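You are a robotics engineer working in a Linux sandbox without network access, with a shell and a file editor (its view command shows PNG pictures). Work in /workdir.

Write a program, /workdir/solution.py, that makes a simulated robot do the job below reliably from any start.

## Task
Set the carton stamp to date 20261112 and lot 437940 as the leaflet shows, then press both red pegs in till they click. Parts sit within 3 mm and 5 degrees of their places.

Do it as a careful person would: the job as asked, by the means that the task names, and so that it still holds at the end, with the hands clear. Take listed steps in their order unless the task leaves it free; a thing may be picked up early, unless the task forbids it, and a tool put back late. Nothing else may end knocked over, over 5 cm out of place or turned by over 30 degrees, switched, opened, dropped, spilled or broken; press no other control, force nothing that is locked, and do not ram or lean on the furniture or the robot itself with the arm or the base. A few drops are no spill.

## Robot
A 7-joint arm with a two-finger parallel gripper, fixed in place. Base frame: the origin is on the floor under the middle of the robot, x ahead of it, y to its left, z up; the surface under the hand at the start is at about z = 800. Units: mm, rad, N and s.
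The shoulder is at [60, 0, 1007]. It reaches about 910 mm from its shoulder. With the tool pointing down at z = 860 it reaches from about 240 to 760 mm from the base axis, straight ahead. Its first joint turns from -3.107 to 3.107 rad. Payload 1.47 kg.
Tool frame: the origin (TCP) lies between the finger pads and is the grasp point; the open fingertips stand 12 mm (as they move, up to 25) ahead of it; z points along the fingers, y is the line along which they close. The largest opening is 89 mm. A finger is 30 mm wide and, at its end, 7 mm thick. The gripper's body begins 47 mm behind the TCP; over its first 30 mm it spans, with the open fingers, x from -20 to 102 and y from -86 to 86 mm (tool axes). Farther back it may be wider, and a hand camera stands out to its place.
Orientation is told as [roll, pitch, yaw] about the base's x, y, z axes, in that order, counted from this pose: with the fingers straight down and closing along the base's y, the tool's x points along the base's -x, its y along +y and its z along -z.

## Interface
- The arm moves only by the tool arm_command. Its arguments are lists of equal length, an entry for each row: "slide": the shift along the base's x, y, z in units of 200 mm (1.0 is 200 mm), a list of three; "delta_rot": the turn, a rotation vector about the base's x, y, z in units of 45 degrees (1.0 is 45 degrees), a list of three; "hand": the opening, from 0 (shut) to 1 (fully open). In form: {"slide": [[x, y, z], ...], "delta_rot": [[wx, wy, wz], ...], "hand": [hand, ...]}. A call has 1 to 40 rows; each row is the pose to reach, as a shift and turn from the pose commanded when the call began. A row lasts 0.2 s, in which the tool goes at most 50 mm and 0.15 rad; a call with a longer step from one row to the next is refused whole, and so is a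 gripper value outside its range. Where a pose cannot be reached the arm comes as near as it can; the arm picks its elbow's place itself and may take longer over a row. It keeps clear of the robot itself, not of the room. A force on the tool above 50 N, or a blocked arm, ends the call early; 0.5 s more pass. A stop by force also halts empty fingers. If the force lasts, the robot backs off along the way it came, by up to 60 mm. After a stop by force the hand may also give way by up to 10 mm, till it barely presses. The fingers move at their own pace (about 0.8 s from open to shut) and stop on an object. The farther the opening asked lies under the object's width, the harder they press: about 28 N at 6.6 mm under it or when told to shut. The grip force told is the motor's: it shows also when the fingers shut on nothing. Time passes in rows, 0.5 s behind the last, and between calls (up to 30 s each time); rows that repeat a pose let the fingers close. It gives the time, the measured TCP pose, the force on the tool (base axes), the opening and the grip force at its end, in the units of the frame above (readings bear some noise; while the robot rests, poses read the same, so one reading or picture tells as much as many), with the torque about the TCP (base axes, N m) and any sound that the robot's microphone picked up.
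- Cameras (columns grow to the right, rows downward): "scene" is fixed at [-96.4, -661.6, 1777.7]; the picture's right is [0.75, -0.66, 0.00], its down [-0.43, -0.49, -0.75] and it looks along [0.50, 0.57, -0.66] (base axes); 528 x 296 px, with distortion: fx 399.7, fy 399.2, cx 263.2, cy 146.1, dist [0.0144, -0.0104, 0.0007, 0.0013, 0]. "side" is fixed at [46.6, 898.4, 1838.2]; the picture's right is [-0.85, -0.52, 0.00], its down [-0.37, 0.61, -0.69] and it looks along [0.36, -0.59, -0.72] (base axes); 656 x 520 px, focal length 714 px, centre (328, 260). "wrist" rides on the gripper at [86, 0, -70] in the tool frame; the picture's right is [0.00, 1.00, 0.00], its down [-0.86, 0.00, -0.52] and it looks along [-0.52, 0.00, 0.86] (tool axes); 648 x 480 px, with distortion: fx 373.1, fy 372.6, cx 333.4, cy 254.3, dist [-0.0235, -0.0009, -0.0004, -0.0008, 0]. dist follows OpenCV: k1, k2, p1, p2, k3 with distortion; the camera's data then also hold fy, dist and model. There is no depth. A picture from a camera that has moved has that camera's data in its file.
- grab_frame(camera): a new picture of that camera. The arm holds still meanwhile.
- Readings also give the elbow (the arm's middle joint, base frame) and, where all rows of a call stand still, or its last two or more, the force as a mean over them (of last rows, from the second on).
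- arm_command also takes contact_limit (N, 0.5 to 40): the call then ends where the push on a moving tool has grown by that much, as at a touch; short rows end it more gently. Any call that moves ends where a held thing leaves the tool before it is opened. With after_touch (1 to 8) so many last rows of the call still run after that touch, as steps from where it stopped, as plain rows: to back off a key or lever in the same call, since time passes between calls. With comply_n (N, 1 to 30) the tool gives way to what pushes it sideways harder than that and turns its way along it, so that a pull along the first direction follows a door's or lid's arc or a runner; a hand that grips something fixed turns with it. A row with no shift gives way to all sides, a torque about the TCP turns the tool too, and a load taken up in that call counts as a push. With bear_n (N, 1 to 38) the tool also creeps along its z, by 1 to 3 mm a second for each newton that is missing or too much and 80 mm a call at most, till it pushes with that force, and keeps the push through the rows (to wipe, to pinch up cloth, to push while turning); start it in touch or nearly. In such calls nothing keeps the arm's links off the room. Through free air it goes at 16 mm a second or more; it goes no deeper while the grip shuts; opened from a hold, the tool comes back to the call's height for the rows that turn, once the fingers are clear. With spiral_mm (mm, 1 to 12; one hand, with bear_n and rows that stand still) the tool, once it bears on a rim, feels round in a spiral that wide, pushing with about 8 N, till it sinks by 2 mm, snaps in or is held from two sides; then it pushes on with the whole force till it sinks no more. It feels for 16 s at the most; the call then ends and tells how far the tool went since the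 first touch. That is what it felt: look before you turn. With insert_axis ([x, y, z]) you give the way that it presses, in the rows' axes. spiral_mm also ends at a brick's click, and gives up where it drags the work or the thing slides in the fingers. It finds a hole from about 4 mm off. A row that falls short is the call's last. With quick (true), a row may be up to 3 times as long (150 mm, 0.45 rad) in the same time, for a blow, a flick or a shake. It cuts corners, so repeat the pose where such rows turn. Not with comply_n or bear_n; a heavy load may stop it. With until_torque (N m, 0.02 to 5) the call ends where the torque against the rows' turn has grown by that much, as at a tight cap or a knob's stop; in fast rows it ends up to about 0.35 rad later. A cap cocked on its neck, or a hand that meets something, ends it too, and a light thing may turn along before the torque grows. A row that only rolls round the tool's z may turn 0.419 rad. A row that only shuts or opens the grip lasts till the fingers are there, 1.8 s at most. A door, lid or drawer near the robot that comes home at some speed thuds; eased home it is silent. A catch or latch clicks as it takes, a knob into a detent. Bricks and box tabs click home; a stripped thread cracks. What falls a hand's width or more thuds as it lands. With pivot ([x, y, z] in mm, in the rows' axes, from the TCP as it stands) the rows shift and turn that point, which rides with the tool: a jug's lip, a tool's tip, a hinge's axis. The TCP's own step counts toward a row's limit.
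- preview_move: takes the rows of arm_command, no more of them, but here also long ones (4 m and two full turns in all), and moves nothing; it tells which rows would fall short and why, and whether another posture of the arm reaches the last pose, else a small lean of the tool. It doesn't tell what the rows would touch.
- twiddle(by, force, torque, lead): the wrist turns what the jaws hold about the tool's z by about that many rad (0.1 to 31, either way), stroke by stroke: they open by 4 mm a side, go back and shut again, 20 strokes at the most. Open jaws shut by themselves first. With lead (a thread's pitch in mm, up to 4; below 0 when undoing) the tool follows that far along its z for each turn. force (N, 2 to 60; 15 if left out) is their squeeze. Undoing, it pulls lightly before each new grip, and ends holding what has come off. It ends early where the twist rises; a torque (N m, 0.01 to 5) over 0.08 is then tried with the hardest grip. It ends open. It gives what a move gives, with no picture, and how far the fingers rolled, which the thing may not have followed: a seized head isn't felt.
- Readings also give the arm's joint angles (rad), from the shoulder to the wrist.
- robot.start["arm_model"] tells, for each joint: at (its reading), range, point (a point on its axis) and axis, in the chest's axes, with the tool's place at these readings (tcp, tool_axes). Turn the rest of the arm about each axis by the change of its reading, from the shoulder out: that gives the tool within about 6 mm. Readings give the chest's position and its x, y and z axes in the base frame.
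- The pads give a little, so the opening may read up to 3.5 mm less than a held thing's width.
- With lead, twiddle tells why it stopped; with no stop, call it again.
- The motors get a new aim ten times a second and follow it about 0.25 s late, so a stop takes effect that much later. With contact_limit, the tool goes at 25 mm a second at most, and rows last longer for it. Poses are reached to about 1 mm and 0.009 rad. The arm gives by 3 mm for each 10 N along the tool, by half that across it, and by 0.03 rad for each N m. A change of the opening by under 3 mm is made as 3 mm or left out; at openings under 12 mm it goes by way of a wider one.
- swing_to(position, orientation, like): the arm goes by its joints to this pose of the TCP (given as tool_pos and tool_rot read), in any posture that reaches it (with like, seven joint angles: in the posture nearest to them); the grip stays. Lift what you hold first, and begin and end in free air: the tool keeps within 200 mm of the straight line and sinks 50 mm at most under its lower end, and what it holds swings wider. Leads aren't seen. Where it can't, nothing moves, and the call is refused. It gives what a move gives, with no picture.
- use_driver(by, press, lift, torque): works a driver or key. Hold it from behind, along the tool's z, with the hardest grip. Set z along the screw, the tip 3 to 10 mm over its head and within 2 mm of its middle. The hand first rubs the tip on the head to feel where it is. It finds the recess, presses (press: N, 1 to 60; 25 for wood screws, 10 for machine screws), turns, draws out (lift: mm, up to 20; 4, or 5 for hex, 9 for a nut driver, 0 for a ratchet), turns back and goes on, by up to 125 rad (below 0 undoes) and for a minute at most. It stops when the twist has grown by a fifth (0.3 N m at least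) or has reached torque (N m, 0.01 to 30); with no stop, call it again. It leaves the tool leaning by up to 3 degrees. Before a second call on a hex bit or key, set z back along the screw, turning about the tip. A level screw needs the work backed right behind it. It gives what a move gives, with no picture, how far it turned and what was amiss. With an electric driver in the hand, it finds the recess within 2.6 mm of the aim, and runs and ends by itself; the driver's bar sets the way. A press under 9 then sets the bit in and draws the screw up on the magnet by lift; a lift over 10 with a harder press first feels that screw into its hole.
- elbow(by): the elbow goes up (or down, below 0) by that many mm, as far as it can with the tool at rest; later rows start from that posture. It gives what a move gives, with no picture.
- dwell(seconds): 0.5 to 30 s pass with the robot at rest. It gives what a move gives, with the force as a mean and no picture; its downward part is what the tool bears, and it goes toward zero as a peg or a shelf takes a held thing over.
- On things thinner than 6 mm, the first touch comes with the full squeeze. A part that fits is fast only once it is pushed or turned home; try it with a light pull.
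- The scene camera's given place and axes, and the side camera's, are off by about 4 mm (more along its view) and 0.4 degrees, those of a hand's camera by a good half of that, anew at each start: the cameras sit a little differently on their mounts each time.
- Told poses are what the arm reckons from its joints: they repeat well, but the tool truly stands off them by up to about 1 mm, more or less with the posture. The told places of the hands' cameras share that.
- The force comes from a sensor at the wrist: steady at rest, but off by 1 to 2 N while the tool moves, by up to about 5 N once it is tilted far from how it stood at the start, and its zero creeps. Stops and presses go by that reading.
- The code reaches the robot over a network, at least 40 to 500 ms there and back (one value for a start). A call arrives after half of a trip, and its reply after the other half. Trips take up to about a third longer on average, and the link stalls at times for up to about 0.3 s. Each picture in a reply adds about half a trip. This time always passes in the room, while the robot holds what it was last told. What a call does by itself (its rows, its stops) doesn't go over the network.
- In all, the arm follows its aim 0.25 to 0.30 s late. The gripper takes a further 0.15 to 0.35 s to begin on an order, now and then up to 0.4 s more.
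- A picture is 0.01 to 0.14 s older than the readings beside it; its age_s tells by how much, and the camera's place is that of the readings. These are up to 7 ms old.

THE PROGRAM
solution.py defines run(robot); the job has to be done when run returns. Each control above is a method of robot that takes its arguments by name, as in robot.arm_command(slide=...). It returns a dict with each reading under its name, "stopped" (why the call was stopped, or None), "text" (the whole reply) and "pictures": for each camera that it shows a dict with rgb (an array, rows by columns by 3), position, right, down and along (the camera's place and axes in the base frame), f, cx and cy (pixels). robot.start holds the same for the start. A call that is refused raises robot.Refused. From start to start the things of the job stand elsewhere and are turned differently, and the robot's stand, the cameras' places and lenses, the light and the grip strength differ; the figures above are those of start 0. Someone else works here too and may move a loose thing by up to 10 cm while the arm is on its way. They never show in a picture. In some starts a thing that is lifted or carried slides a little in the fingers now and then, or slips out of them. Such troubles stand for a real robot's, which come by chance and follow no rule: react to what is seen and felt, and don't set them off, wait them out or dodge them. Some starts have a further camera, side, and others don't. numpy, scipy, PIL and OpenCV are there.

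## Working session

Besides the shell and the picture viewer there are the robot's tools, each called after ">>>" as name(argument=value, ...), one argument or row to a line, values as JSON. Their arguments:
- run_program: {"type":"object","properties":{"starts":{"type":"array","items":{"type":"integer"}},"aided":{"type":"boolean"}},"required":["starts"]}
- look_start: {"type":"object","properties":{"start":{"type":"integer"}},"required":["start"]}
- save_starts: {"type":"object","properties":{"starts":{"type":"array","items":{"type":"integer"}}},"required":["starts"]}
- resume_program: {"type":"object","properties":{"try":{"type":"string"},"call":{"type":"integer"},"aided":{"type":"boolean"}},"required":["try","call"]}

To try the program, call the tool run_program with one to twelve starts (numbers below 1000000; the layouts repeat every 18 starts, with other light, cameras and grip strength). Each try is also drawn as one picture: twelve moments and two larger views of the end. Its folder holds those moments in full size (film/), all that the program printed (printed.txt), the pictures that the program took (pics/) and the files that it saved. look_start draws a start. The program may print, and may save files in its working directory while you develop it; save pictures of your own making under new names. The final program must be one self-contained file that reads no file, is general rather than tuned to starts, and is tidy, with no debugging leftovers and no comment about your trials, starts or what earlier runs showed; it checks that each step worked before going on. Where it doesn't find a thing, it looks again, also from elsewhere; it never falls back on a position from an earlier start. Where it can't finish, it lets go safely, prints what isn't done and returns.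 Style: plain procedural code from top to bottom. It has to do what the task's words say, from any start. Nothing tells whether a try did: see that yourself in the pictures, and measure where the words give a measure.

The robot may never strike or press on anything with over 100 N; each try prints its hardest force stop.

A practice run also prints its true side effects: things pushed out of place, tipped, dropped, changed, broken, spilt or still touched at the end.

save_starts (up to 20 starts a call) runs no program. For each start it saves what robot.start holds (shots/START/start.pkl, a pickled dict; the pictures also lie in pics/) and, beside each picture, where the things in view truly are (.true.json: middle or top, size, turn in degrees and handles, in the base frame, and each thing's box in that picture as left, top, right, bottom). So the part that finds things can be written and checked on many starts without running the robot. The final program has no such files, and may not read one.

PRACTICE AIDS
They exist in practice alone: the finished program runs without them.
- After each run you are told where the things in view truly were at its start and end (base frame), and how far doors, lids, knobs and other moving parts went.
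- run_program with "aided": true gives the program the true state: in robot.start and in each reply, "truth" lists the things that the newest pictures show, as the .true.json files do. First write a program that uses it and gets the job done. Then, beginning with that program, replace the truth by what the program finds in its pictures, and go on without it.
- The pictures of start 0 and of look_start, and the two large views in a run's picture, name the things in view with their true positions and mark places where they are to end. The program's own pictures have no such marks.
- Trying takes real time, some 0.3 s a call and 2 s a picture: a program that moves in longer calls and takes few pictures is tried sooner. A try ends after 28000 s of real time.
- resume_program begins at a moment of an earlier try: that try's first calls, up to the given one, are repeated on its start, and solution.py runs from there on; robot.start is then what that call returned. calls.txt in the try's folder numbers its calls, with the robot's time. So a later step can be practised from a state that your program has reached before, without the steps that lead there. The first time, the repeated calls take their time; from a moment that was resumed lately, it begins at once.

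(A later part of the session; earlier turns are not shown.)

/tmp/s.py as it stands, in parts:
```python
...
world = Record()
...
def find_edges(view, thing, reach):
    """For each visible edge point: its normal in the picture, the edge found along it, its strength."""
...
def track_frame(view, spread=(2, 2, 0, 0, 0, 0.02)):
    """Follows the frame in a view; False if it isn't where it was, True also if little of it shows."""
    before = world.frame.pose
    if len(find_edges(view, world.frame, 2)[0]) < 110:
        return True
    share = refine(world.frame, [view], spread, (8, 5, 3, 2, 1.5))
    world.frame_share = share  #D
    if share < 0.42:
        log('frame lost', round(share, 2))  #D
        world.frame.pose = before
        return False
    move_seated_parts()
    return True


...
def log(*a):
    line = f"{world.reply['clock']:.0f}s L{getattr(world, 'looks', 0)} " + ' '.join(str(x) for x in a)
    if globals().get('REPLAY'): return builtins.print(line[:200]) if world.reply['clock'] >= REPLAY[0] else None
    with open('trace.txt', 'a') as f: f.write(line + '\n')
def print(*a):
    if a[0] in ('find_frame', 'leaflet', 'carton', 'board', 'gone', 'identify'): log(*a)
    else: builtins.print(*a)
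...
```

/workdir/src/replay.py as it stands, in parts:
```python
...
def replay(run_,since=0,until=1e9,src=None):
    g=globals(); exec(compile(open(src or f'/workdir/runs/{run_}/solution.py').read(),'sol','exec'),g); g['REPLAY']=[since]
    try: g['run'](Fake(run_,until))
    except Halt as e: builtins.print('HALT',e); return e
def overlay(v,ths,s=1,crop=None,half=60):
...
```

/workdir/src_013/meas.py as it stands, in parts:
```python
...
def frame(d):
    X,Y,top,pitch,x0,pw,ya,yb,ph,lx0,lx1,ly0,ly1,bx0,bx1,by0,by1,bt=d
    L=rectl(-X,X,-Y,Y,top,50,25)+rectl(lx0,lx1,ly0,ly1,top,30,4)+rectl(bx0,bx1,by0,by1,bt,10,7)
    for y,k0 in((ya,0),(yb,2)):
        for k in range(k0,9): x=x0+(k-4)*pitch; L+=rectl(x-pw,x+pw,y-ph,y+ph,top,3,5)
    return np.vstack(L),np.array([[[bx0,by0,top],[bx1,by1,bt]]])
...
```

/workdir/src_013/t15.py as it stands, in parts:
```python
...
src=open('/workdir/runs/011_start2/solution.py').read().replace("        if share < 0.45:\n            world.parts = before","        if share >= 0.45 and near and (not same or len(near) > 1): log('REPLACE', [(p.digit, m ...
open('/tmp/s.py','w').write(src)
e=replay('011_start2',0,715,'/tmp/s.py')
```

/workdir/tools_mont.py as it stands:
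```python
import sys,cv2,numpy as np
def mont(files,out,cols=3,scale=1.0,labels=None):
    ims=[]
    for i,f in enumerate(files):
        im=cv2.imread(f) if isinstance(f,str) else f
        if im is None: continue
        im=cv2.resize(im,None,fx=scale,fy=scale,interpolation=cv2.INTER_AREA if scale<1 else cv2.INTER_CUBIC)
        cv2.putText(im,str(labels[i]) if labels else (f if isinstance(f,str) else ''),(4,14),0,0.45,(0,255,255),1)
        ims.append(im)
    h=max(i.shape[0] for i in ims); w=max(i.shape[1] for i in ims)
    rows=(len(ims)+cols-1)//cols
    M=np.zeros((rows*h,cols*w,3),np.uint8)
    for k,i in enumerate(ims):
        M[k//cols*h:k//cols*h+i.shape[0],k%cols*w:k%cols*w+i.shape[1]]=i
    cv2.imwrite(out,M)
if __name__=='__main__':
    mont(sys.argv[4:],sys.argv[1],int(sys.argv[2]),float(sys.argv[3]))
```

```bash
cd /workdir && sed -n 400,760p src/p1.py
```

```text
        change = state @ free
        thing.pose = pivot @ pose(change[:3], change[3:6]) @ relative
        world.camera_error = error @ pose(change[6:9], change[9:])
        return np.concatenate([(project(view, place(thing.pose, points)) * normal).sum(1) - target
                               for view, (points, normal, target, _) in zip(views, found)])

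    for reach in reaches:
        found = [find_edges(view, thing, reach) for view in views]
        strength = np.concatenate([edges[3] for edges in found])
        now = misses(state)
        slopes = np.stack([(misses(state + 0.01 * step) - now) / 0.01 for step in np.eye(len(state))], 1)
        change = np.zeros(len(state))
        for _ in range(5):
            weight = 0.5 * strength / (1 + ((now + slopes @ change) / (0.2 + reach / 4)) ** 2)
            change = -np.linalg.solve(slopes.T * weight @ slopes + np.eye(len(state)), slopes.T * weight @ now + state)
        state = state + change
        now = misses(state)
    return (strength * (abs(now) < 0.9)).sum() / max(len(now), 20)


# ---------------------------------------------------------------- reading digits

def digit_templates():
    """Each digit's face at every 10 degrees, as normalised rows over a 35 mm square."""
    grid = np.stack(np.meshgrid(np.arange(35) - 17.0, np.arange(35) - 17.0), -1)
    faces, masks = [], []
    for digit in DIGITS:
        face = np.ones((500, 500), np.float32)
        for index, outline in enumerate(outlines(digit)):
            cv2.fillPoly(face, [np.round(outline * 10 + 250).astype(np.int32)], float(index > 1))
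        face = cv2.GaussianBlur(face, (0, 0), 8)
        for angle in np.radians(np.arange(0, 360, 10)):
            local = grid @ pose(turn=(0, 0, angle))[:2, :2]
            mask = (abs(local) < (9, 13.5)).all(-1).ravel()
            values = cv2.remap(face, (local * 10 + 250).astype(np.float32), None, cv2.INTER_LINEAR).ravel()
            values = (values - values[mask].mean()) * mask
            faces.append(values / length(values))
            masks.append(mask)
    return np.array(faces, np.float32), np.array(masks[:36], np.float32)


def match_digits(windows):
    """Correlation of 35 mm windows with every digit at every angle."""
    faces, masks = world.templates
    windows = windows.reshape(len(windows), -1).astype(np.float32)
    count = masks.sum(1)
    spread = np.sqrt(np.maximum(windows ** 2 @ masks.T - (windows @ masks.T) ** 2 / count, 25 * count))
    return (windows @ faces.T).reshape(-1, 10, 36) / spread[:, None]


def standing_blocks(view):
    """Black digits that face up in a view, as (digit, yaw, middle of the face); the red ones are feet."""
    corner = pixel_on_level(view, view.lens[:2, 2], TABLE + 29.5) - (450, 450, 0)
    placed = [thing for thing in things() if thing.pocket or thing is world.held or thing is world.leaflet]
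    cream = colour_mask(view, 'block') * (1 - silhouette(view, [view.fingers] + placed, 1))
    cream, red, grey = [flatten(view, image, pose(corner), 1, (900, 900))
                        for image in (255 * cream, 255 * colour_mask(view, 'peg'), view.rgb[..., 0])]
    ink = (grey < 0.6 * cv2.dilate(grey, np.ones((7, 7), np.uint8))).astype(np.float32)
    cream = cv2.morphologyEx(cream, cv2.MORPH_CLOSE, np.ones((7, 7), np.uint8))
    likely = (cv2.blur(cream, (17, 17)) > 200) & (cv2.blur(ink, (13, 13)) > 0.17) & (cv2.blur(red, (13, 13)) < 12)
    likely &= well_seen(view, corner, 1, 900)
    rows, columns = np.nonzero(likely[17:-17, 17:-17])
    if not len(rows):
        return []
    windows = np.lib.stride_tricks.sliding_window_view(grey, (35, 35))
    scores = np.vstack([match_digits(windows[rows[i:i + 2000], columns[i:i + 2000]]).reshape(-1, 360)
                        for i in range(0, len(rows), 2000)])
    best, result = scores.max(1), []
    while best.max() > 0.72:
        i = best.argmax()
        digit, angle = divmod(scores[i].argmax(), 36)
        result.append((str(digit), np.radians(10 * angle), corner + (columns[i] + 17, rows[i] + 17, 0)))
        best[np.hypot(rows - rows[i], columns - columns[i]) < 16] = 0
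    return result


def face_reading(part, views):
    """The digit on a part's head in the views that face it: (digit, turned by half a turn, score)."""
    scores = []
    face = part.pose @ pose((0, 0, 29.5))
    for view in views:
        sight = camera(view)[:3, 3] - face[:3, 3]
        points = place(face, list(product((-6, 0, 6), (-10, 0, 10), [0])))
        clear = in_picture(view, project(view, points), 3) & ~hidden(view, points)
        if sight @ face[:3, 2] > 0.35 * length(sight) and clear.all():
            grey = flatten(view, view.rgb[..., 1], face @ pose((-19, -19, 0)), 1, (39, 39))
            windows = np.lib.stride_tricks.sliding_window_view(grey, (35, 35)).reshape(-1, 35, 35)
            scores.append(match_digits(windows)[:, :, ::18].max(0))
    if not scores:
        return None, False, 0.0
    scores = np.mean(scores, 0)
    digit, turned = divmod(scores.argmax(), 2)
    return str(digit), bool(turned), scores.max()


# ---------------------------------------------------------------- finding things

def find_frame(views):
    """The frame's rough pose, from its blue LOT block and its brass; None where it doesn't show."""
    lot = np.mean(LOT_BLOCK, 0)
    guesses = [pose(pixel_on_level(view, centre, TABLE + lot[2]), (0, 0, yaw)) @ pose(-lot)
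               for view in views
               for centre, _ in blobs(cv2.morphologyEx(colour_mask(view, 'blue'), cv2.MORPH_CLOSE, disc(3)), 12)
               for yaw in np.arange(0, 6.2, np.pi / 18)]
    guesses = [guess for guess in guesses if length(guess[:2, 3]) < 1100]
    if not guesses:
        return None
    brass = [(x, y, RIM) for x in np.linspace(-116, 116, 13) for y in (2, 53)]
    brass += [(x, y, RIM) for x in (-116, 116) for y in (-53, -35, -15, 15, 35)]
    around = np.array(along_rectangle(-134, 134, -71, 71, 9, 20))[:, :3]
    blue = list(product((-102, -84, -66), (-36, -15), [34]))
    probes = [(brass, 'brass', 1.0), (around, 'brass', -1.0), (blue, 'blue', 0.5)]
    poses, scores = climb(np.array(guesses), gather_evidence(probes, views), (5, 5, 0, 0, 0, 0.06), 20)
    print('find_frame', poses[0][:2, 3].round(), scores[0].round(2), len(views))  #D
    return poses[0] if scores[0] > 0.7 else None


def balance_colours(views):
    points = place(world.frame.pose, [(x, y, RIM) for x in range(-100, 101, 10) for y in (0, 5, 52)])
    samples = []
    for view in views:
        pixels = project(view, points)
        columns, rows = pixels[in_picture(view, pixels, 2) & ~hidden(view, points)].round().astype(int).T
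        samples += list(chroma(view.rgb[rows, columns]))
    world.cream = np.median(samples, 0) - BRASS


def calibrate(views):
    """Fits the frame together with the wrist camera's seat on its mount, from several guesses of that seat."""
    start, fits = (world.frame.pose, world.camera_error), []
    for shift in np.vstack([np.zeros(3), 3.5 * np.eye(3), -3.5 * np.eye(3)]):
        world.frame.pose, world.camera_error = start[0], start[1] @ pose(shift)
        for _ in range(3):
            share = refine(world.frame, views, (3, 3, 0, 0, 0, 0.02), (7, 5, 4, 3, 2, 1.5), with_camera=True)
        fits.append((share, world.frame.pose, world.camera_error))
    _, world.frame.pose, world.camera_error = max(fits, key=itemgetter(0))
    log('frame', world.frame.pose[:2, 3].round(1), np.round([fit[0] for fit in fits], 2), world.camera_error[:3, 3].round(1), world.cream.round(2))  #D


def table_poses(reaches, yaws):
    return np.array([pose(world.shoulder * (1, 1, 0), (0, 0, bearing)) @ pose((reach, 0, TABLE), (0, 0, yaw))
                     for reach in reaches for bearing in np.arange(-1.2, 2.2, 50 / reach) for yaw in yaws])


def fit_outline(poses, views, colour, inside, around):
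    """Fits a large thing by points that have its colour and points around it that don't."""
    evidence = gather_evidence([(inside, colour, 1.0), (around, colour, -1.0)], views)
    return climb(poses, evidence, (16, 16, 0, 0, 0, 0.07), 40)


def covers(poses, kind, points, depth):
    """At which poses a thing would stand over some of the points by more than a depth."""
    low, high = SHAPES[kind][0, :, :2]
    local = place(np.linalg.inv(poses), points)[..., :2]
    return ((local > low + depth) & (local < high - depth)).all(-1).any(-1)


def find_leaflet(views):
    spread = table_poses(range(560, 1050, 45), np.arange(-2.4, -0.7, 0.2)) @ pose(turn=(-LEAFLET_LEAN, 0, 0))
    inside = list(product(range(-200, 201, 25), [0], (8, 30, 70, 110, 150, 190)))
    around = [(x, -14, -8) for x in range(-200, 201, 25)] + list(product((-224, 224), [0], range(5, 175, 25)))
    poses, scores = fit_outline(spread, views, 'print', inside, around)
    leaflet, fits = new_thing('leaflet', poses[0]), []
    for shift in product((0, -10, 10), (0, -10, 10), [0]):
        leaflet.pose = pose(shift) @ poses[0]
        fits.append((refine(leaflet, views, (8, 8, 0, 0, 0, 0.04), (9, 6, 4, 3, 2)), leaflet.pose))
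    share, leaflet.pose = max(fits, key=itemgetter(0))
    world.leaflet = leaflet if share > 0.2 else None
    print('leaflet', leaflet.pose[:2, 3].round(), (leaflet.pose - poses[0])[:2, 3].round(), scores[0].round(2), round(share, 2))  #D


def find_furniture(views):
    """Finds the two boards and the nearer carton, which can't stand where anything else does."""
    spread, world.furniture = table_poses(range(300, 950, 50), np.arange(0, 3.1, 0.35)), []
    for _ in range(2):
        poses, scores = fit_outline(spread, views, 'wood', np.array(along_rectangle(-86, 86, -66, 66, 6, 15))[:, :3],
                                    np.array(along_rectangle(-94, 94, -74, 74, 3, 15))[:, :3])
        print('board', poses[0][:2, 3].round(), scores[0].round(2))  #D
        if scores[0] > 1.5:
            world.furniture.append(new_thing('board', poses[0]))
        spread = spread[length(spread[:, :2, 3] - poses[0][:2, 3]) > 250]
    taken = [middle(thing) for thing in things() + world.furniture if thing.sure]
    spread = table_poses(range(500, 1050, 55), np.arange(-1.6, 1.7, 0.25))
    poses, scores = fit_outline(
        spread[~covers(spread, 'carton', taken, 50)], views, 'card',
        list(product(range(-235, 236, 47), [2], (12, 90))) + list(product((-235, 235), range(20, 200, 30), [100])),
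        list(product(range(-235, 236, 25), [-12], [0])) + list(product((-258, 258), range(0, 200, 30), [100])))
    likely = poses[(scores > 1.0) & ~covers(poses, 'carton', taken, 0)]
    world.furniture += [new_thing('carton', where) for where in likely[:1]]
    print('carton', likely[:1, :2, 3].round(), scores[0].round(2), len(likely))  #D


def coloured_share(part, view, mask):
    """How much of a part shows, by its colour or its edges, where it should be; None where the view can't tell."""
    points = place(part.pose, list(product((-6, 0, 6), (-9, 0, 9), (8, 17))))
    pixels = project(view, points)
    others = [view.fingers] + [thing for thing in things() if thing is not part and thing.kind != 'frame']
    if not in_picture(view, pixels, 12).all():
        return None
    columns, rows = pixels.round().astype(int).T
    clear = silhouette(view, others, 1)[rows, columns] == 0
    if clear.mean() < 0.6:
        return None
    share = mask[rows, columns][clear].mean()
    return 1.0 if share < 0.35 and part.known and fit_share(part, view) > 0.5 else share


def crossing(sightings):
    """The point nearest to the lines of sight (view, point), and the widest miss."""
    across, aims = [np.diag([0, 0, 0.002])], [sightings[-1][1]]
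    for view, point in sightings:
        ray = point - camera(view)[:3, 3]
        across.append(np.eye(3) - np.outer(ray, ray) / (ray @ ray))
        aims.append(point)
    centre = np.linalg.solve(sum(across), sum(a @ b for a, b in zip(across, aims)))
    return centre, max(length(a @ (centre - b)) for a, b in zip(across, aims))


def fit_share(thing, view):
    """How well a thing fits a view where it is thought to be; it is left there."""
    before = thing.pose
    share = refine(thing, [view], (1, 1, 0, 0, 0, 0.03), (3, 2, 1.5))
    thing.pose = before
    return share


def note_standing_blocks(view):
    for digit, yaw, face in standing_blocks(view):
        tops = [place(part.pose, [(0, 0, 29.5 if part.known else 15)])[0] for part in world.parts]
        near = [part for part, top in zip(world.parts, tops) if part.kind == 'block'
                and length(pixel_on_level(view, project(view, top), face[2]) - face) < (14 if part.known else 24)]
        if any(part.pocket or part is world.held or part.examined and fit_share(part, view) > 0.45 for part in near):
            continue
        block = new_thing('block', pose(face, (0, 0, yaw)) @ pose((0, 0, -29.5)), digit)
        block.sightings = [(view, face)]
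        same = [part for part in near if part.digit == digit and length(turn_between(part.pose, block.pose)) < 0.5]
        if same:
            top, miss = crossing(same[0].sightings[-3:] + block.sightings)
            if miss < 2.5:
                block.sightings = same[0].sightings[-3:] + block.sightings
                block.pose = pose(top, (0, 0, yaw)) @ pose((0, 0, -29.5))
        rivals = [fit_share(part, view) for part in near if part.sure and not same]
        others = [part for part in world.parts if all(part is not other for other in near)]
        before, world.parts = world.parts, others + [block]
        spread = (2, 2, 2, 0.05, 0.05, 0.15) if len(block.sightings) > 1 else (2, 2, 0, 0, 0, 0.15)
        share = refine(block, [seen for seen, _ in block.sightings], spread, (3, 2.5, 2, 1.5))
        block.sure = share > 0.56 and lean(block.pose) < 0.09
        block.share = share  #D
        if share < max([0.45] + [rival + 0.1 for rival in rivals]):
            world.parts = before
        elif same:
            vars(same[0]).update(vars(block), failures=same[0].failures)
            world.parts = others + same[:1]


def note_other_parts(view, masks):
    """Adds what has a part's colour but is no known part; it has yet to be examined."""
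    explained = silhouette(view, [view.fingers] + [thing for thing in things() if thing.kind != 'frame'], 3)
    label = Record(pose=world.frame.pose, boxes=np.array([[(-76, -57, 17), (76, -42, 18)], LOT_BLOCK]))
    reflection = Record(pose=raised(world.frame.pose, -RIM), boxes=world.frame.boxes[:1])
    explained |= silhouette(view, [label], 2) | (silhouette(view, [reflection], 1) > silhouette(view, [world.frame], 0))
    corner = pixel_on_level(view, view.lens[:2, 2], TABLE + 14) - (450, 450, 0)
    for kind, mask in masks.items():
        patches = cv2.morphologyEx(flatten(view, mask * (1 - explained), pose(corner), 1.5, (600, 600)),
                                   cv2.MORPH_CLOSE, disc(2))
        patches = cv2.morphologyEx(patches * well_seen(view, corner, 1.5, 600), cv2.MORPH_OPEN, disc(4))
        for centre, area in blobs(patches, 130):
            point = corner + np.r_[1.5 * centre, 0]
            taken = [middle(part) for part in world.parts if not part.known] + world.bare
            fresh = all(length(other - point) > 28 for other in taken)
            if fresh and area < 1800 and in_picture(view, project(view, point), 20) and 300 < length(point[:2]) < 1000:
                world.parts.append(new_thing(kind, None))
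                doubt(world.parts[-1], point)
                log('new', kind, point.round(), area)  #D


def notice(views):
    """Brings the list of loose parts up to date with new pictures."""
    masks = [{kind: cv2.morphologyEx(colour_mask(view, kind), cv2.MORPH_CLOSE, disc(3)) for kind in ('block', 'peg')}
             for view in views]
    for view in views:
        note_standing_blocks(view)
    for view, mask in zip(views, masks):
        note_other_parts(view, mask)
    for part in loose_parts():
        shares = [coloured_share(part, view, mask[part.kind]) for view, mask in zip(views, masks)]
        shares = [share for share in shares if share is not None]
        if shares and np.mean(shares[-2:]) < (0.35 if part.known else 0.15):
            print('gone', part.kind, part.digit, middle(part).round(), np.round(shares, 2))  #D
            forget(part)


def distinct(poses, count):
    """The first poses that are turned clearly otherwise than those before them; half turns don't count."""
    chosen = []
    while len(poses) and len(chosen) < count:
        chosen.append(poses[0])
        poses = poses[abs((poses[:, :3, :3] * poses[0, :3, :3]).sum(1)).min(1) < 0.97]
    return np.array(chosen)


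def fit_part(part, starts, views):
    """Fits a part's edges from each start, also end over end, and reads its digit; best first."""
    fits = []
    for part.pose in np.vstack([starts, starts @ pose((0, 0, HEIGHTS[part.kind]), (np.pi, 0, 0))]):
        part.digit = None
        quality = refine(part, views, (3, 3, 3, 0.15, 0.15, 0.15), (6, 4, 3, 2, 1.5))
        digit, turned, score = face_reading(part, views) if part.kind == 'block' else (None, False, 0.0)
        if score > 0.75:
            part.digit, part.pose = digit, part.pose @ pose(turn=(0, 0, np.pi * turned))
            quality = max(quality, refine(part, views, (1, 1, 1, 0.05, 0.05, 0.05), (3, 2, 1.5)))
        lowest = min(place(part.pose, corners(box))[:, 2].min() for box in part.boxes)
        quality += 0.3 * max(0, score - 0.6) - 0.05 * max(0, TABLE - 1.5 - lowest)
        fits.append(Record(quality=quality, pose=part.pose, digit=part.digit))
    return sorted(fits, key=attrgetter('quality'), reverse=True)


def identify(part, views):
    """Finds the pose of a part that may lie any way from close views of it; False if none fits."""
    centre = middle(part)
    sightings = []
    for view in views:
        others = [view.fingers] + [thing for thing in things() if thing is not part and thing.kind != 'frame']
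        mask = cv2.morphologyEx(colour_mask(view, part.kind), cv2.MORPH_CLOSE, disc(5))
        mask = cv2.morphologyEx(mask * (1 - silhouette(view, others, 0.5)), cv2.MORPH_OPEN, disc(5))
        points = [pixel_on_level(view, pixel, centre[2]) for pixel, _ in blobs(mask, 400)]
        sightings += [(view, point) for point in sorted(points, key=lambda p: length(p - centre))[:1]
                      if length(point - centre) < 45]
    if len(sightings) < 2:
        return False
    centre = crossing(sightings)[0]
    part.boxes, part.digit, part.known, part.sightings = SHAPES[part.kind], None, True, []
    half = np.array([0, 0, 15 if part.kind == 'block' else 17.5])
    inner = np.vstack([corners(box + [[1.3], [-1.3]]) for box in part.boxes]) - half
    probes = gather_evidence([(inner, part.kind, 1.0)], views)
    turns = pose(centre, np.outer(np.arange(0, 6.28, np.pi / 36), (0, 0, 1)))
    starts = []
    for rest in np.pi / 2 * np.array([(0, 0, 0), (2, 0, 0), (1, 0, 0), (0, 1, 0)]):
        level = climb(turns @ pose(turn=rest), probes, (1.5, 1.5, 1.5, 0, 0, 0.08), 20)[0]
        starts += [level[0], climb(level, probes, (1, 1, 1, 0.12, 0.12, 0.08), 20)[0][0]]
    fits = fit_part(part, np.array(starts) @ pose(-half), views)
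    if fits[0].quality < 0.7:
        anyhow = pose(centre, Rotation.random(400, world.random).as_rotvec())
        starts = distinct(climb(anyhow, probes, (1.5, 1.5, 1.5, 0.1, 0.1, 0.1), 400)[0], 40)
        fits += fit_part(part, starts @ pose(-half), views)
    best = max(fits, key=attrgetter('quality'))
    part.pose, part.digit = best.pose, best.digit
    print('identify', part.kind, part.digit, np.round(sorted([fit.quality for fit in fits])[::-1][:6], 2), len(fits), middle(part).round(1), part.pose[2, :3].round(2))  #D
    part.sure = part.examined = best.quality > 0.42
    return part.sure
```

```bash
cd /workdir && cat sm.sh && cat src/replay.py && cat src/t19.py && ls runs | tail -12 && ls runs/021_start190 && grep -h -B3 -A6 'frame lost' runs/021_start19[025]/trace.txt | cut -c1-170 | head -120
```

```text
#!/bin/bash
# summary of unusual events
for r in "${@:2}"; do f=runs/$1_start$r/trace.txt; echo "== $r  in:$(grep -c ' in [bp]' $f) bear:$(grep -c ' bear ' $f) wiggle:$(grep -c " wiggle " $f) spiral:$(grep -c ' spiral ' $f)"; grep -v " frame (\| grip 0\| in [bp]\| sits 0\.[5-9]\| gripped 0\.[3-9]\| take [0-9a-z]* 0\.[4-9].* True\| spiral \| wiggle \| bear \|find_frame\|leaflet\|carton\|board\| press \| ease \|new block\|new peg\|gone block None\|left the tool.*\[\|L13 frame\| parts \|as much as was asked\| down .*lean\|examine peg\|identify peg None .0\.[5-9]" $f | cut -c1-105 | sed 's/  */ /g; s/stopped in row.*//' | head -${N:-40}; done
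"""exec this; replay(run, since, until) reruns the program on recorded replies till it diverges or the clock passes until."""
import sys,os,glob,pickle; sys.path.insert(0,'/workdir')
os.environ['OMP_NUM_THREADS']='1'; os.environ['OPENBLAS_NUM_THREADS']='1'
import cv2, numpy as np
from tools_mont import mont
def loadall(f):
    out=[]
    with open(f,'rb') as h:
        while True:
            try: out.append(pickle.load(h))
            except EOFError: return out
def pics(run): return sorted(glob.glob(f'/workdir/runs/{run}/pics/*wrist.png'),key=lambda f:int(f.split('/')[-1].split('_')[0]))
class Halt(BaseException): pass
class Fake:
    class Refused(Exception): pass
    def __init__(s,run,until):
        L=loadall(f'/workdir/runs/{run}/replies.pkl'); s.start=L[0]; s.L=L[1:]; s.p=pics(run)[1:]; s.until=until
    def __getattr__(s,name):
        def call(**k):
            if not s.L: raise Halt('end')
            n,k0,r=s.L.pop(0)
            if n!=name: raise Halt(f'diverged at {r.get("clock")}: {name} vs {n}')
            if r.get('refused'): raise s.Refused()
            if name=='grab_frame': r['pictures']['wrist']['rgb']=cv2.imread(s.p.pop(0))[:,:,::-1].copy()
            elif r['clock']>s.until: raise Halt('until')
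            return r
        return call
def replay(run_,since=0,until=1e9,src=None):
    g=globals(); exec(compile(open(src or f'/workdir/runs/{run_}/solution.py').read(),'sol','exec'),g); g['REPLAY']=[since]
    try: g['run'](Fake(run_,until))
    except Halt as e: builtins.print('HALT',e); return e
def overlay(v,ths,s=1,crop=None,half=60):
    im=cv2.resize(v.rgb,None,fx=s,fy=s,interpolation=cv2.INTER_CUBIC)
    for t in ths:
        if t.known:
            P=place(t.pose,model_edges(t.kind,t.digit)[:,:3]); uv=project(v,P[~hidden(v,P)])
            for u in uv: cv2.circle(im,tuple(np.round((u+.5)*s-.5).astype(int).tolist()),1 if s>2 else 0,(0,255,0),-1)
        else:
            u=project(v,middle(t)); cv2.circle(im,tuple(np.round(u*s).astype(int).tolist()),20*s,(255,0,255),1)
    if crop is not None:
        h=half*s; c=(project(v,np.array(crop,float))*s).astype(int).clip(h,np.array(im.shape[1::-1])-h); im=im[c[1]-h:c[1]+h,c[0]-h:c[0]+h]
    return np.ascontiguousarray(im[:,:,::-1])
exec(open('/workdir/src/replay.py').read())
e=replay(sys.argv[1],1e9,float(sys.argv[2]))
print=builtins.print
pickle.dump({k:v for k,v in vars(world).items() if k not in('robot',)},open('/tmp/w_'+sys.argv[1]+'.pkl','wb'))
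019_start187
020_start187
021_start190
021_start191
021_start192
021_start193
021_start194
021_start195
021_start196
021_start197
021_start200
021_start204
calls.txt
film
film.png
keep.pkl
pics
printed.txt
replies.pkl
solution.py
trace.txt
95s L20 ease [588.2, 93.5, 846.3] [3.5, 0.2, 1.9]
96s L20 ease [588.3, 93.5, 846.3] [3.0, -0.4, 0.8]
99s L21 sits 0.39 [0.4 0.5 0.1] 0.7
109s L24 frame lost 0.4
117s L27 find_frame [683.  60.] 6.55 3
117s L27 sits 0.71 [ 1.1  0.2 -0.5] 0.8
123s L28 take 0 0.69 True [-0.  0.  0.] [825. 205. 815.] lean 21 open 32
131s L29 gripped 0.5 [0. 0. 0.] [0.2 0.2 0.1] [ 0.2  0.6 -0.4] [ 0.   0.  -0.1] 20.0
137s L30 grip 0.67 0.5 0.3 [-0.  0.  0.]
140s L30 SHORT stopped in row 7: the force on the tool changed by as much as was asked; the commanded pose now lies on the row's line, as far along as the tool got [1.1 0
--
763s L123 SHORT None [-5.8  0.3 -1.9] [-13.4, 0.3, 1.1] [0.175, 0.89, -0.031, 1.061, 0.031, 1.208, 1.796]
763s L123 dragged [30.7  2.  -0. ] [24.9  2.3 -1.9] [-13.4, 0.3, 1.1]
766s L123 SHORT None [ 5.1 -0.5  2.4] [0.9, -0.1, -0.5] [0.173, 0.857, -0.033, 0.967, 0.028, 1.314, 1.772]
770s L125 frame lost 0.33
770s L125 frame lost 0.38
776s L128 find_frame [748.  21.] 6.02 3
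788s L131 sits 0.89 [-0.  -0.3 -0.2] 1.3
788s L131 sits 0.92 [-0.2 -0.1 -0.3] 1.6
788s L131 sits 0.88 [ 0.3 -0.1 -0.4] 0.5
788s L131 sits 0.9 [ 0.5 -0.  -0.3] 1.0
788s L131 sits 0.92 [ 0.4 -0.4 -0.4] 0.6
--
556s L92 ease [546.4, -30.4, 846.3] [2.7, 1.1, 1.7]
556s L92 ease [546.4, -30.4, 846.3] [2.5, -0.3, 2.3]
557s L92 ease [546.5, -30.4, 846.3] [1.3, 0.0, 1.0]
560s L93 frame lost 0.33
570s L96 find_frame [580.  21.] 5.3 3
573s L97 take 0 0.8 False [-0.1 -0.2  0. ] [509. 270. 817.] lean 1 open 41
573s L97 examine block 0 [509. 270. 817.]
588s L102 take 0 0.76 True [-1.  -1.6  0. ] [508. 268. 815.] lean 1 open 41
592s L103 gripped 0.55 [0. 0. 0.] [0. 1. 0.] [ 0.2  0.4 -0.2] [0.1 0.1 0.3] 28.0
598s L104 grip 0.55 0.55 0.1 [0. 0. 0.]
```

```bash
cd /workdir && grep -h 'frame lost' runs/02[01]_start*/trace.txt runs/01[6-9]*/trace.txt | wc -l; for f in runs/021_start*/trace.txt; do echo $f; grep -A2 'frame lost' $f | grep 'frame lost\|find_frame' | cut -c1-80; done; cat src/dbg.py; cat src/t32.py
```

```text
6
runs/021_start190/trace.txt
109s L24 frame lost 0.4
117s L27 find_frame [683.  60.] 6.55 3
runs/021_start191/trace.txt
runs/021_start192/trace.txt
770s L125 frame lost 0.33
770s L125 frame lost 0.38
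776s L128 find_frame [748.  21.] 6.02 3
runs/021_start193/trace.txt
runs/021_start194/trace.txt
runs/021_start195/trace.txt
560s L93 frame lost 0.33
570s L96 find_frame [580.  21.] 5.3 3
runs/021_start196/trace.txt
runs/021_start197/trace.txt
runs/021_start200/trace.txt
654s L90 frame lost 0.35
672s L93 find_frame [526. -60.] 4.16 3
996s L134 frame lost 0.38
1013s L137 find_frame [527. -58.] 3.84 3
runs/021_start204/trace.txt


import builtins, time, pickle
PEGS_ONLY = False
CAP = [1600]
def log(*a):
    line = f"{world.reply['clock']:.0f}s L{getattr(world, 'looks', 0)} " + ' '.join(str(x) for x in a)
    if globals().get('REPLAY'): return builtins.print(line[:200]) if world.reply['clock'] >= REPLAY[0] else None
    with open('trace.txt', 'a') as f: f.write(line + '\n')
def print(*a):
    if a[0] in ('find_frame', 'leaflet', 'carton', 'board', 'gone', 'identify'): log(*a)
    else: builtins.print(*a)
def extra_text():
    keys = ('clock', 'tool_', 'force', 'torque', 'grip_', 'grasp_', 'joint', 'elbow', 'chest')
    return [l for l in world.reply['text'].split('\n') if not l.startswith(keys)]
def keep(tag, **k):
    if globals().get('REPLAY'): return
    with open('keep.pkl', 'ab') as f: pickle.dump(dict(k, tag=tag, look=world.looks, error=world.camera_error, frame=world.frame.pose, cream=world.cream, width=world.reply['grip_width']), f)
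class recorded:
    def __init__(s, robot):
        s.robot, s.start, s.Refused = robot, robot.start, robot.Refused
        s.dump(dict(robot.start))
    def dump(s, x):
        if globals().get('REPLAY'): return
        with open('replies.pkl', 'ab') as f: pickle.dump(x, f)
    def __getattr__(s, name):
        def call(**k):
            if world.reply['clock'] > CAP[0] and not world.held:
                CAP[0] = 1e9
                raise Stuck('debug time cap')
            try: r = getattr(s.robot, name)(**k)
            except s.Refused:
                s.dump((name, k, {'refused': True, 'text': ''})); raise
            s.dump((name, k, {key: ({c: {a: b for a, b in p.items() if a != 'rgb'} for c, p in v.items()} if key == 'pictures' else v) for key, v in r.items()}))
            return r
        return call
exec(open('/workdir/src/t28.py').read())
run_=sys.argv[1]; idx=list(map(int,sys.argv[2:]))
g=globals(); exec(compile(open('/workdir/solution.py').read(),'sol','exec'),g); REPLAY=[1e9]
begin(Fake(run_,1e9)); V=load_views(run_,max(idx)); K=loadall(f'/workdir/runs/{run_}/keep.pkl')
ims=[]
for k in K:
    if k['look'] in idx:
        v=V[k['look']-1]; world.camera_error=k['error']; world.frame=new_thing('frame',k['frame']); p=new_thing(k['kind'],k['part'],k['digit']); world.parts=[p]
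        refine(p,[v],(1,.5,0,0,0,.03),(5,3,2,1.5),k['tool'])
        c=middle(p); v2=Record(**vars(v)); v2.rgb=(255*(v.rgb/255.)**.6).astype(np.uint8)
        ims.append(np.vstack([overlay(v2,[],3,c,75),overlay(v2,[p],3,c,75)]))
cv2.imwrite('/workdir/view/a.png',np.hstack(ims))
```

```bash
cd /workdir && cat > src/t36.py <<'E'
# replay and draw the frame overlay at each 'frame lost'
exec(open('/workdir/src/replay.py').read())
ims=[]
for run_,t in [a.split(':') for a in sys.argv[1:]]:
    src=open(f'/workdir/runs/{run_}/solution.py').read().replace("        log('frame lost', round(share, 2))","        GOT.append((view,share,world.frame.pose,before,overlay(view,[world.frame]+[p for p in world.parts if p.pocket],1),len(find_edges(view, world.frame, 2)[0])))\n        log('frame lost', round(share, 2))")
    open('/tmp/s.py','w').write(src); GOT=[]
    replay(run_,1e9,float(t),'/tmp/s.py')
    for v,s,a,b,im,n in GOT:
        builtins.print(run_,round(s,2),n,(a-b)[:3,3].round(1)); ims.append(im)
cv2.imwrite('/workdir/view/a.png',mont(ims,2) if len(ims)>1 else ims[0])
E
cat tools_mont.py | head -20; (time python3 src/t36.py 021_start190:110 021_start195:565 021_start200:1000) 2>&1 | tail -12
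```

```text
import sys,cv2,numpy as np
def mont(files,out,cols=3,scale=1.0,labels=None):
    ims=[]
    for i,f in enumerate(files):
        im=cv2.imread(f) if isinstance(f,str) else f
        if im is None: continue
        im=cv2.resize(im,None,fx=scale,fy=scale,interpolation=cv2.INTER_AREA if scale<1 else cv2.INTER_CUBIC)
        cv2.putText(im,str(labels[i]) if labels else (f if isinstance(f,str) else ''),(4,14),0,0.45,(0,255,255),1)
        ims.append(im)
    h=max(i.shape[0] for i in ims); w=max(i.shape[1] for i in ims)
    rows=(len(ims)+cols-1)//cols
    M=np.zeros((rows*h,cols*w,3),np.uint8)
    for k,i in enumerate(ims):
        M[k//cols*h:k//cols*h+i.shape[0],k%cols*w:k%cols*w+i.shape[1]]=i
    cv2.imwrite(out,M)
if __name__=='__main__':
    mont(sys.argv[4:],sys.argv[1],int(sys.argv[2]),float(sys.argv[3]))
  File "/workdir/tools_mont.py", line 15, in mont
    cv2.imwrite(out,M)
    ~~~~~~~~~~~^^^^^^^
cv2.error: OpenCV(4.12.0) :-1: error: (-5:Bad argument) in function 'imwrite'
> Overload resolution failed:
>  - Expected 'filename' to be a str or path-like object
>  - Expected 'filename' to be a str or path-like object


real	2m10.196s
user	2m12.106s
sys	0m1.354s
```

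```bash
cd /workdir && sed -i "s|^cv2.imwrite.*|mont(ims,'/workdir/view/a.png',2)|" src/t36.py && (time python3 src/t36.py 021_start190:110 021_start195:565 021_start200:1000) 2>&1 | tail -12
```

```text
HALT until
021_start190 0.4 408 [-2.1 -0.6  0. ]
HALT until
021_start195 0.33 163 [0.8 1.5 0. ]
HALT until
021_start200 0.35 203 [-0.6  1.   0.4]
021_start200 0.38 131 [-2.4 -1.  -1. ]

real	2m16.535s
user	2m17.584s
sys	0m1.655s
```

View /workdir/view/a.png

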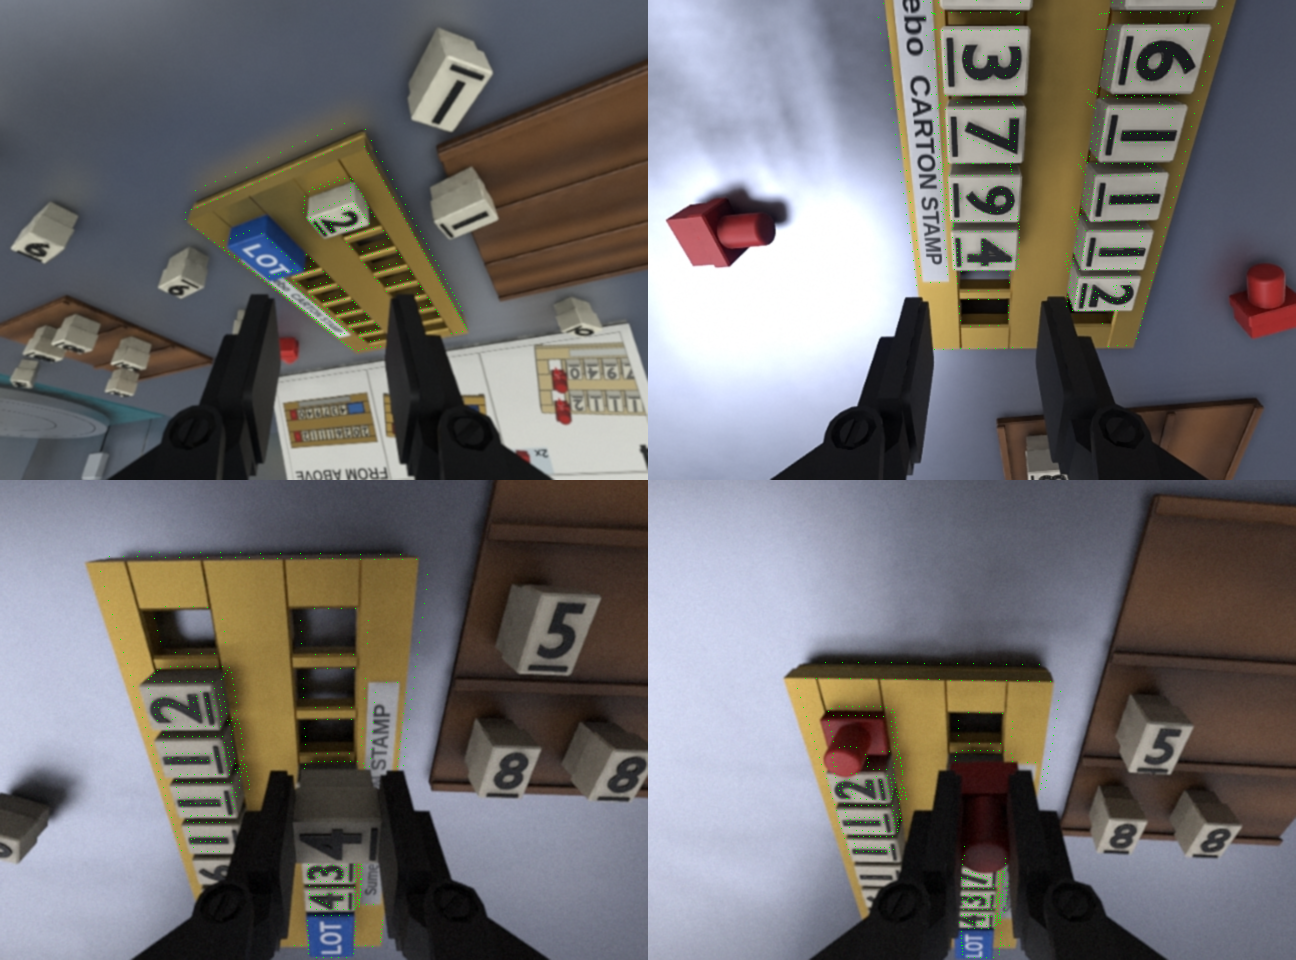

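```bash
cd /workdir && awk '{t=$1+0} t>=590 && t<=700' runs/021_start200/trace.txt | cut -c1-150; echo; awk '{t=$1+0} t>=945 && t<=1040' runs/021_start200/trace.txt | grep -v ' ease \| press ' | cut -c1-150; echo; awk '{t=$1+0} t>=535 && t<=572' runs/021_start195/trace.txt | cut -c1-150
```

```text
592s L80 take 9 0.82 True [-0.1 -0.   0. ] [716. -99. 815.] lean 1 open 41
598s L81 gripped 0.58 [0. 0. 0.] [0.1 0.2 0. ] [0.1 0.1 0.1] [-0.   0.1  0.1] 27.9
603s L82 grip 0.64 0.58 0.0 [-0.  0. -0.]
603s L82 frame (-25.5, 5) 0.77 [0.5 0.1 0.9]
610s L82 in block [ 0.   0.6 18.5] [ 0.3  0.  -0.7] [-1.8, 0.1, 3.9] lean 0 27.9 []
611s L82 ease [555.6, -82.7, 845.5] [-0.3, -0.1, 1.2]
614s L83 sits 0.84 [0.1 0.3 0.5] 1.2
614s L83 examine block 4 [663.  60. 816.]
638s L88 take 4 0.91 True [ 0.2 -0.1  0. ] [664.  60. 816.] lean 0 open 41
646s L89 gripped 0.62 [0. 0. 0.] [0.  0.2 0. ] [0.5 0.5 0.1] [ 0.2  0.  -0.1] 27.9
654s L90 grip 0.62 0.62 0.1 [ 0.  0. -0.]
654s L90 frame lost 0.35
672s L93 find_frame [526. -60.] 4.16 3
672s L93 new block [341. -81. 814.] 230
672s L93 new block [393. -63. 814.] 1168
678s L94 grip 0.66 0.62 0.0 [-0.  0. -0.]
678s L94 frame (-25.5, 6) 0.75 [-0.5 -0.5  0.7]
684s L94 in block [ 0.2 -0.1 18.6] [0.8 0.  0.8] [2.6, 0.2, 3.4] lean 0 27.9 []
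685s L94 ease [579.4, -81.6, 846.7] [3.4, 0.0, 2.0]
686s L94 ease [579.5, -81.6, 846.6] [1.3, -0.3, 1.2]
690s L95 sits 0.93 [-0.1  0.2  0.5] 0.7
690s L95 examine block None [393. -63. 814.]

947s L132 gripped 0.59 [ 0. -0. -0.] [-0.5  0.2  0. ] [-0.2  0.   0.4] [-0.1 -0.1 -0.1] 16.0
956s L133 grip 0.32 0.59 0.2 [ 0.  -0.  -0.3]
956s L133 SLID 0.61 [-3.2  0.1  3.7] [-0.1  4.9  0.9]
956s L133 frame (-25.5, 8) 0.49 [0. 0. 0.]
961s L133 SHORT stopped in row 6: the force on the tool changed by as much as was asked; the commanded pose now lies on the row's line, as far along a
961s L133 in peg [-0.2 -0.3 17.6] [-0.  -0.6 10.1] [0.1, -0.2, 1.1] lean 5 16.0 ["stopped in row 6: the force on the tool changed by as much as was as
964s L133 bear [ 0.3 -0.8 10.1] [-4.7, 0.6, 12.1]
965s L133 wiggle [ 0.6 -0.7 10. ] [-3.4, -0.2, 11.5]
967s L133 wiggle [ 1.3 -1.   9.9] [-2.4, 0.9, 11.0]
968s L133 wiggle [ 1.3 -0.8  9.9] [-3.9, 0.6, 12.9]
970s L133 wiggle [ 1.8 -0.9  9.9] [-3.0, 0.6, 12.8]
972s L133 wiggle [ 1.8 -0.6 10.1] [-2.9, 1.2, 12.4]
989s L133 spiral [ 0.9 -1.   9.9] [1.2, -1.2, 7.7] ['mean force: [-0.38, 0.29, 8.36]', 'the tool went since the first touch: [-0.7, -0.3, 0.0]']
996s L134 grip 0.42 0.61 0.4 [0.  0.  0.3]
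996s L134 SLID 0.51 [ 5.3 -0.6 -3.6] [ 0.1  9.8 -0.7]
996s L134 frame lost 0.38
1013s L137 find_frame [527. -58.] 3.84 3
1013s L137 new peg [ 410. -133.  814.] 636
1018s L138 grip 0.36 0.61 0.4 [0.  0.  0.2]
1018s L138 SLID 0.38 [-0.5 -0.1 -0.2] [ 0.1 -0.7 -0.9]
1025s L139 grip 0.05 0.61 0.3 [ 0.   0.  -0.1]
1025s L139 SLID 0.39 [-0.4 -0.2  3.7] [ 0.4 -0.1 -2.1]
1030s L139 SHORT stopped in row 9: the force on the tool changed by as much as was asked; the commanded pose now lies on the row's line, as far along 
1030s L139 down [-0.4 -0.5  0.1] [0.0, -0.2, 1.1] lean 5 0
1034s L139 examine peg None [ 410. -133.  814.]

538s L92 grip 0.45 0.63 0.0 [ 0. -0. -0.]
538s L92 frame (-25.5, 6) 0.47 [-1.6 -2.3 -2.2]
543s L92 SHORT stopped in row 3: the force on the tool changed by as much as was asked; the commanded pose now lies on the row's line, as far along as
543s L92 in block [-0.8 -0.3 18.3] [-0.8  0.1 16.5] [0.0, -0.3, 0.8] lean 0 28.0 ["stopped in row 3: the force on the tool changed by as much as was a
545s L92 bear [-0.8  0.8 16.4] [-3.0, -0.3, 12.1]
546s L92 wiggle [-1.1  0.7 16.5] [-2.4, 1.2, 11.7]
548s L92 wiggle [-0.4  1.1 16.8] [-2.6, 0.2, 11.7]
549s L92 wiggle [-1.4  3.2 14.7] [3.1, 0.1, 7.2]
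550s L92 wiggle [-1.5  3.2  9.3] [5.3, 0.2, 5.3]
552s L92 wiggle [-1.8  3.7  3.7] [2.6, 0.8, 10.8]
553s L92 ease [546.2, -30.3, 846.4] [5.3, -0.1, 0.9]
554s L92 ease [546.3, -30.3, 846.4] [3.6, 0.4, 1.7]
554s L92 ease [546.3, -30.3, 846.4] [4.2, 0.3, 0.0]
556s L92 ease [546.4, -30.4, 846.3] [2.7, 1.1, 1.7]
556s L92 ease [546.4, -30.4, 846.3] [2.5, -0.3, 2.3]
557s L92 ease [546.5, -30.4, 846.3] [1.3, 0.0, 1.0]
560s L93 frame lost 0.33
570s L96 find_frame [580.  21.] 5.3 3
```

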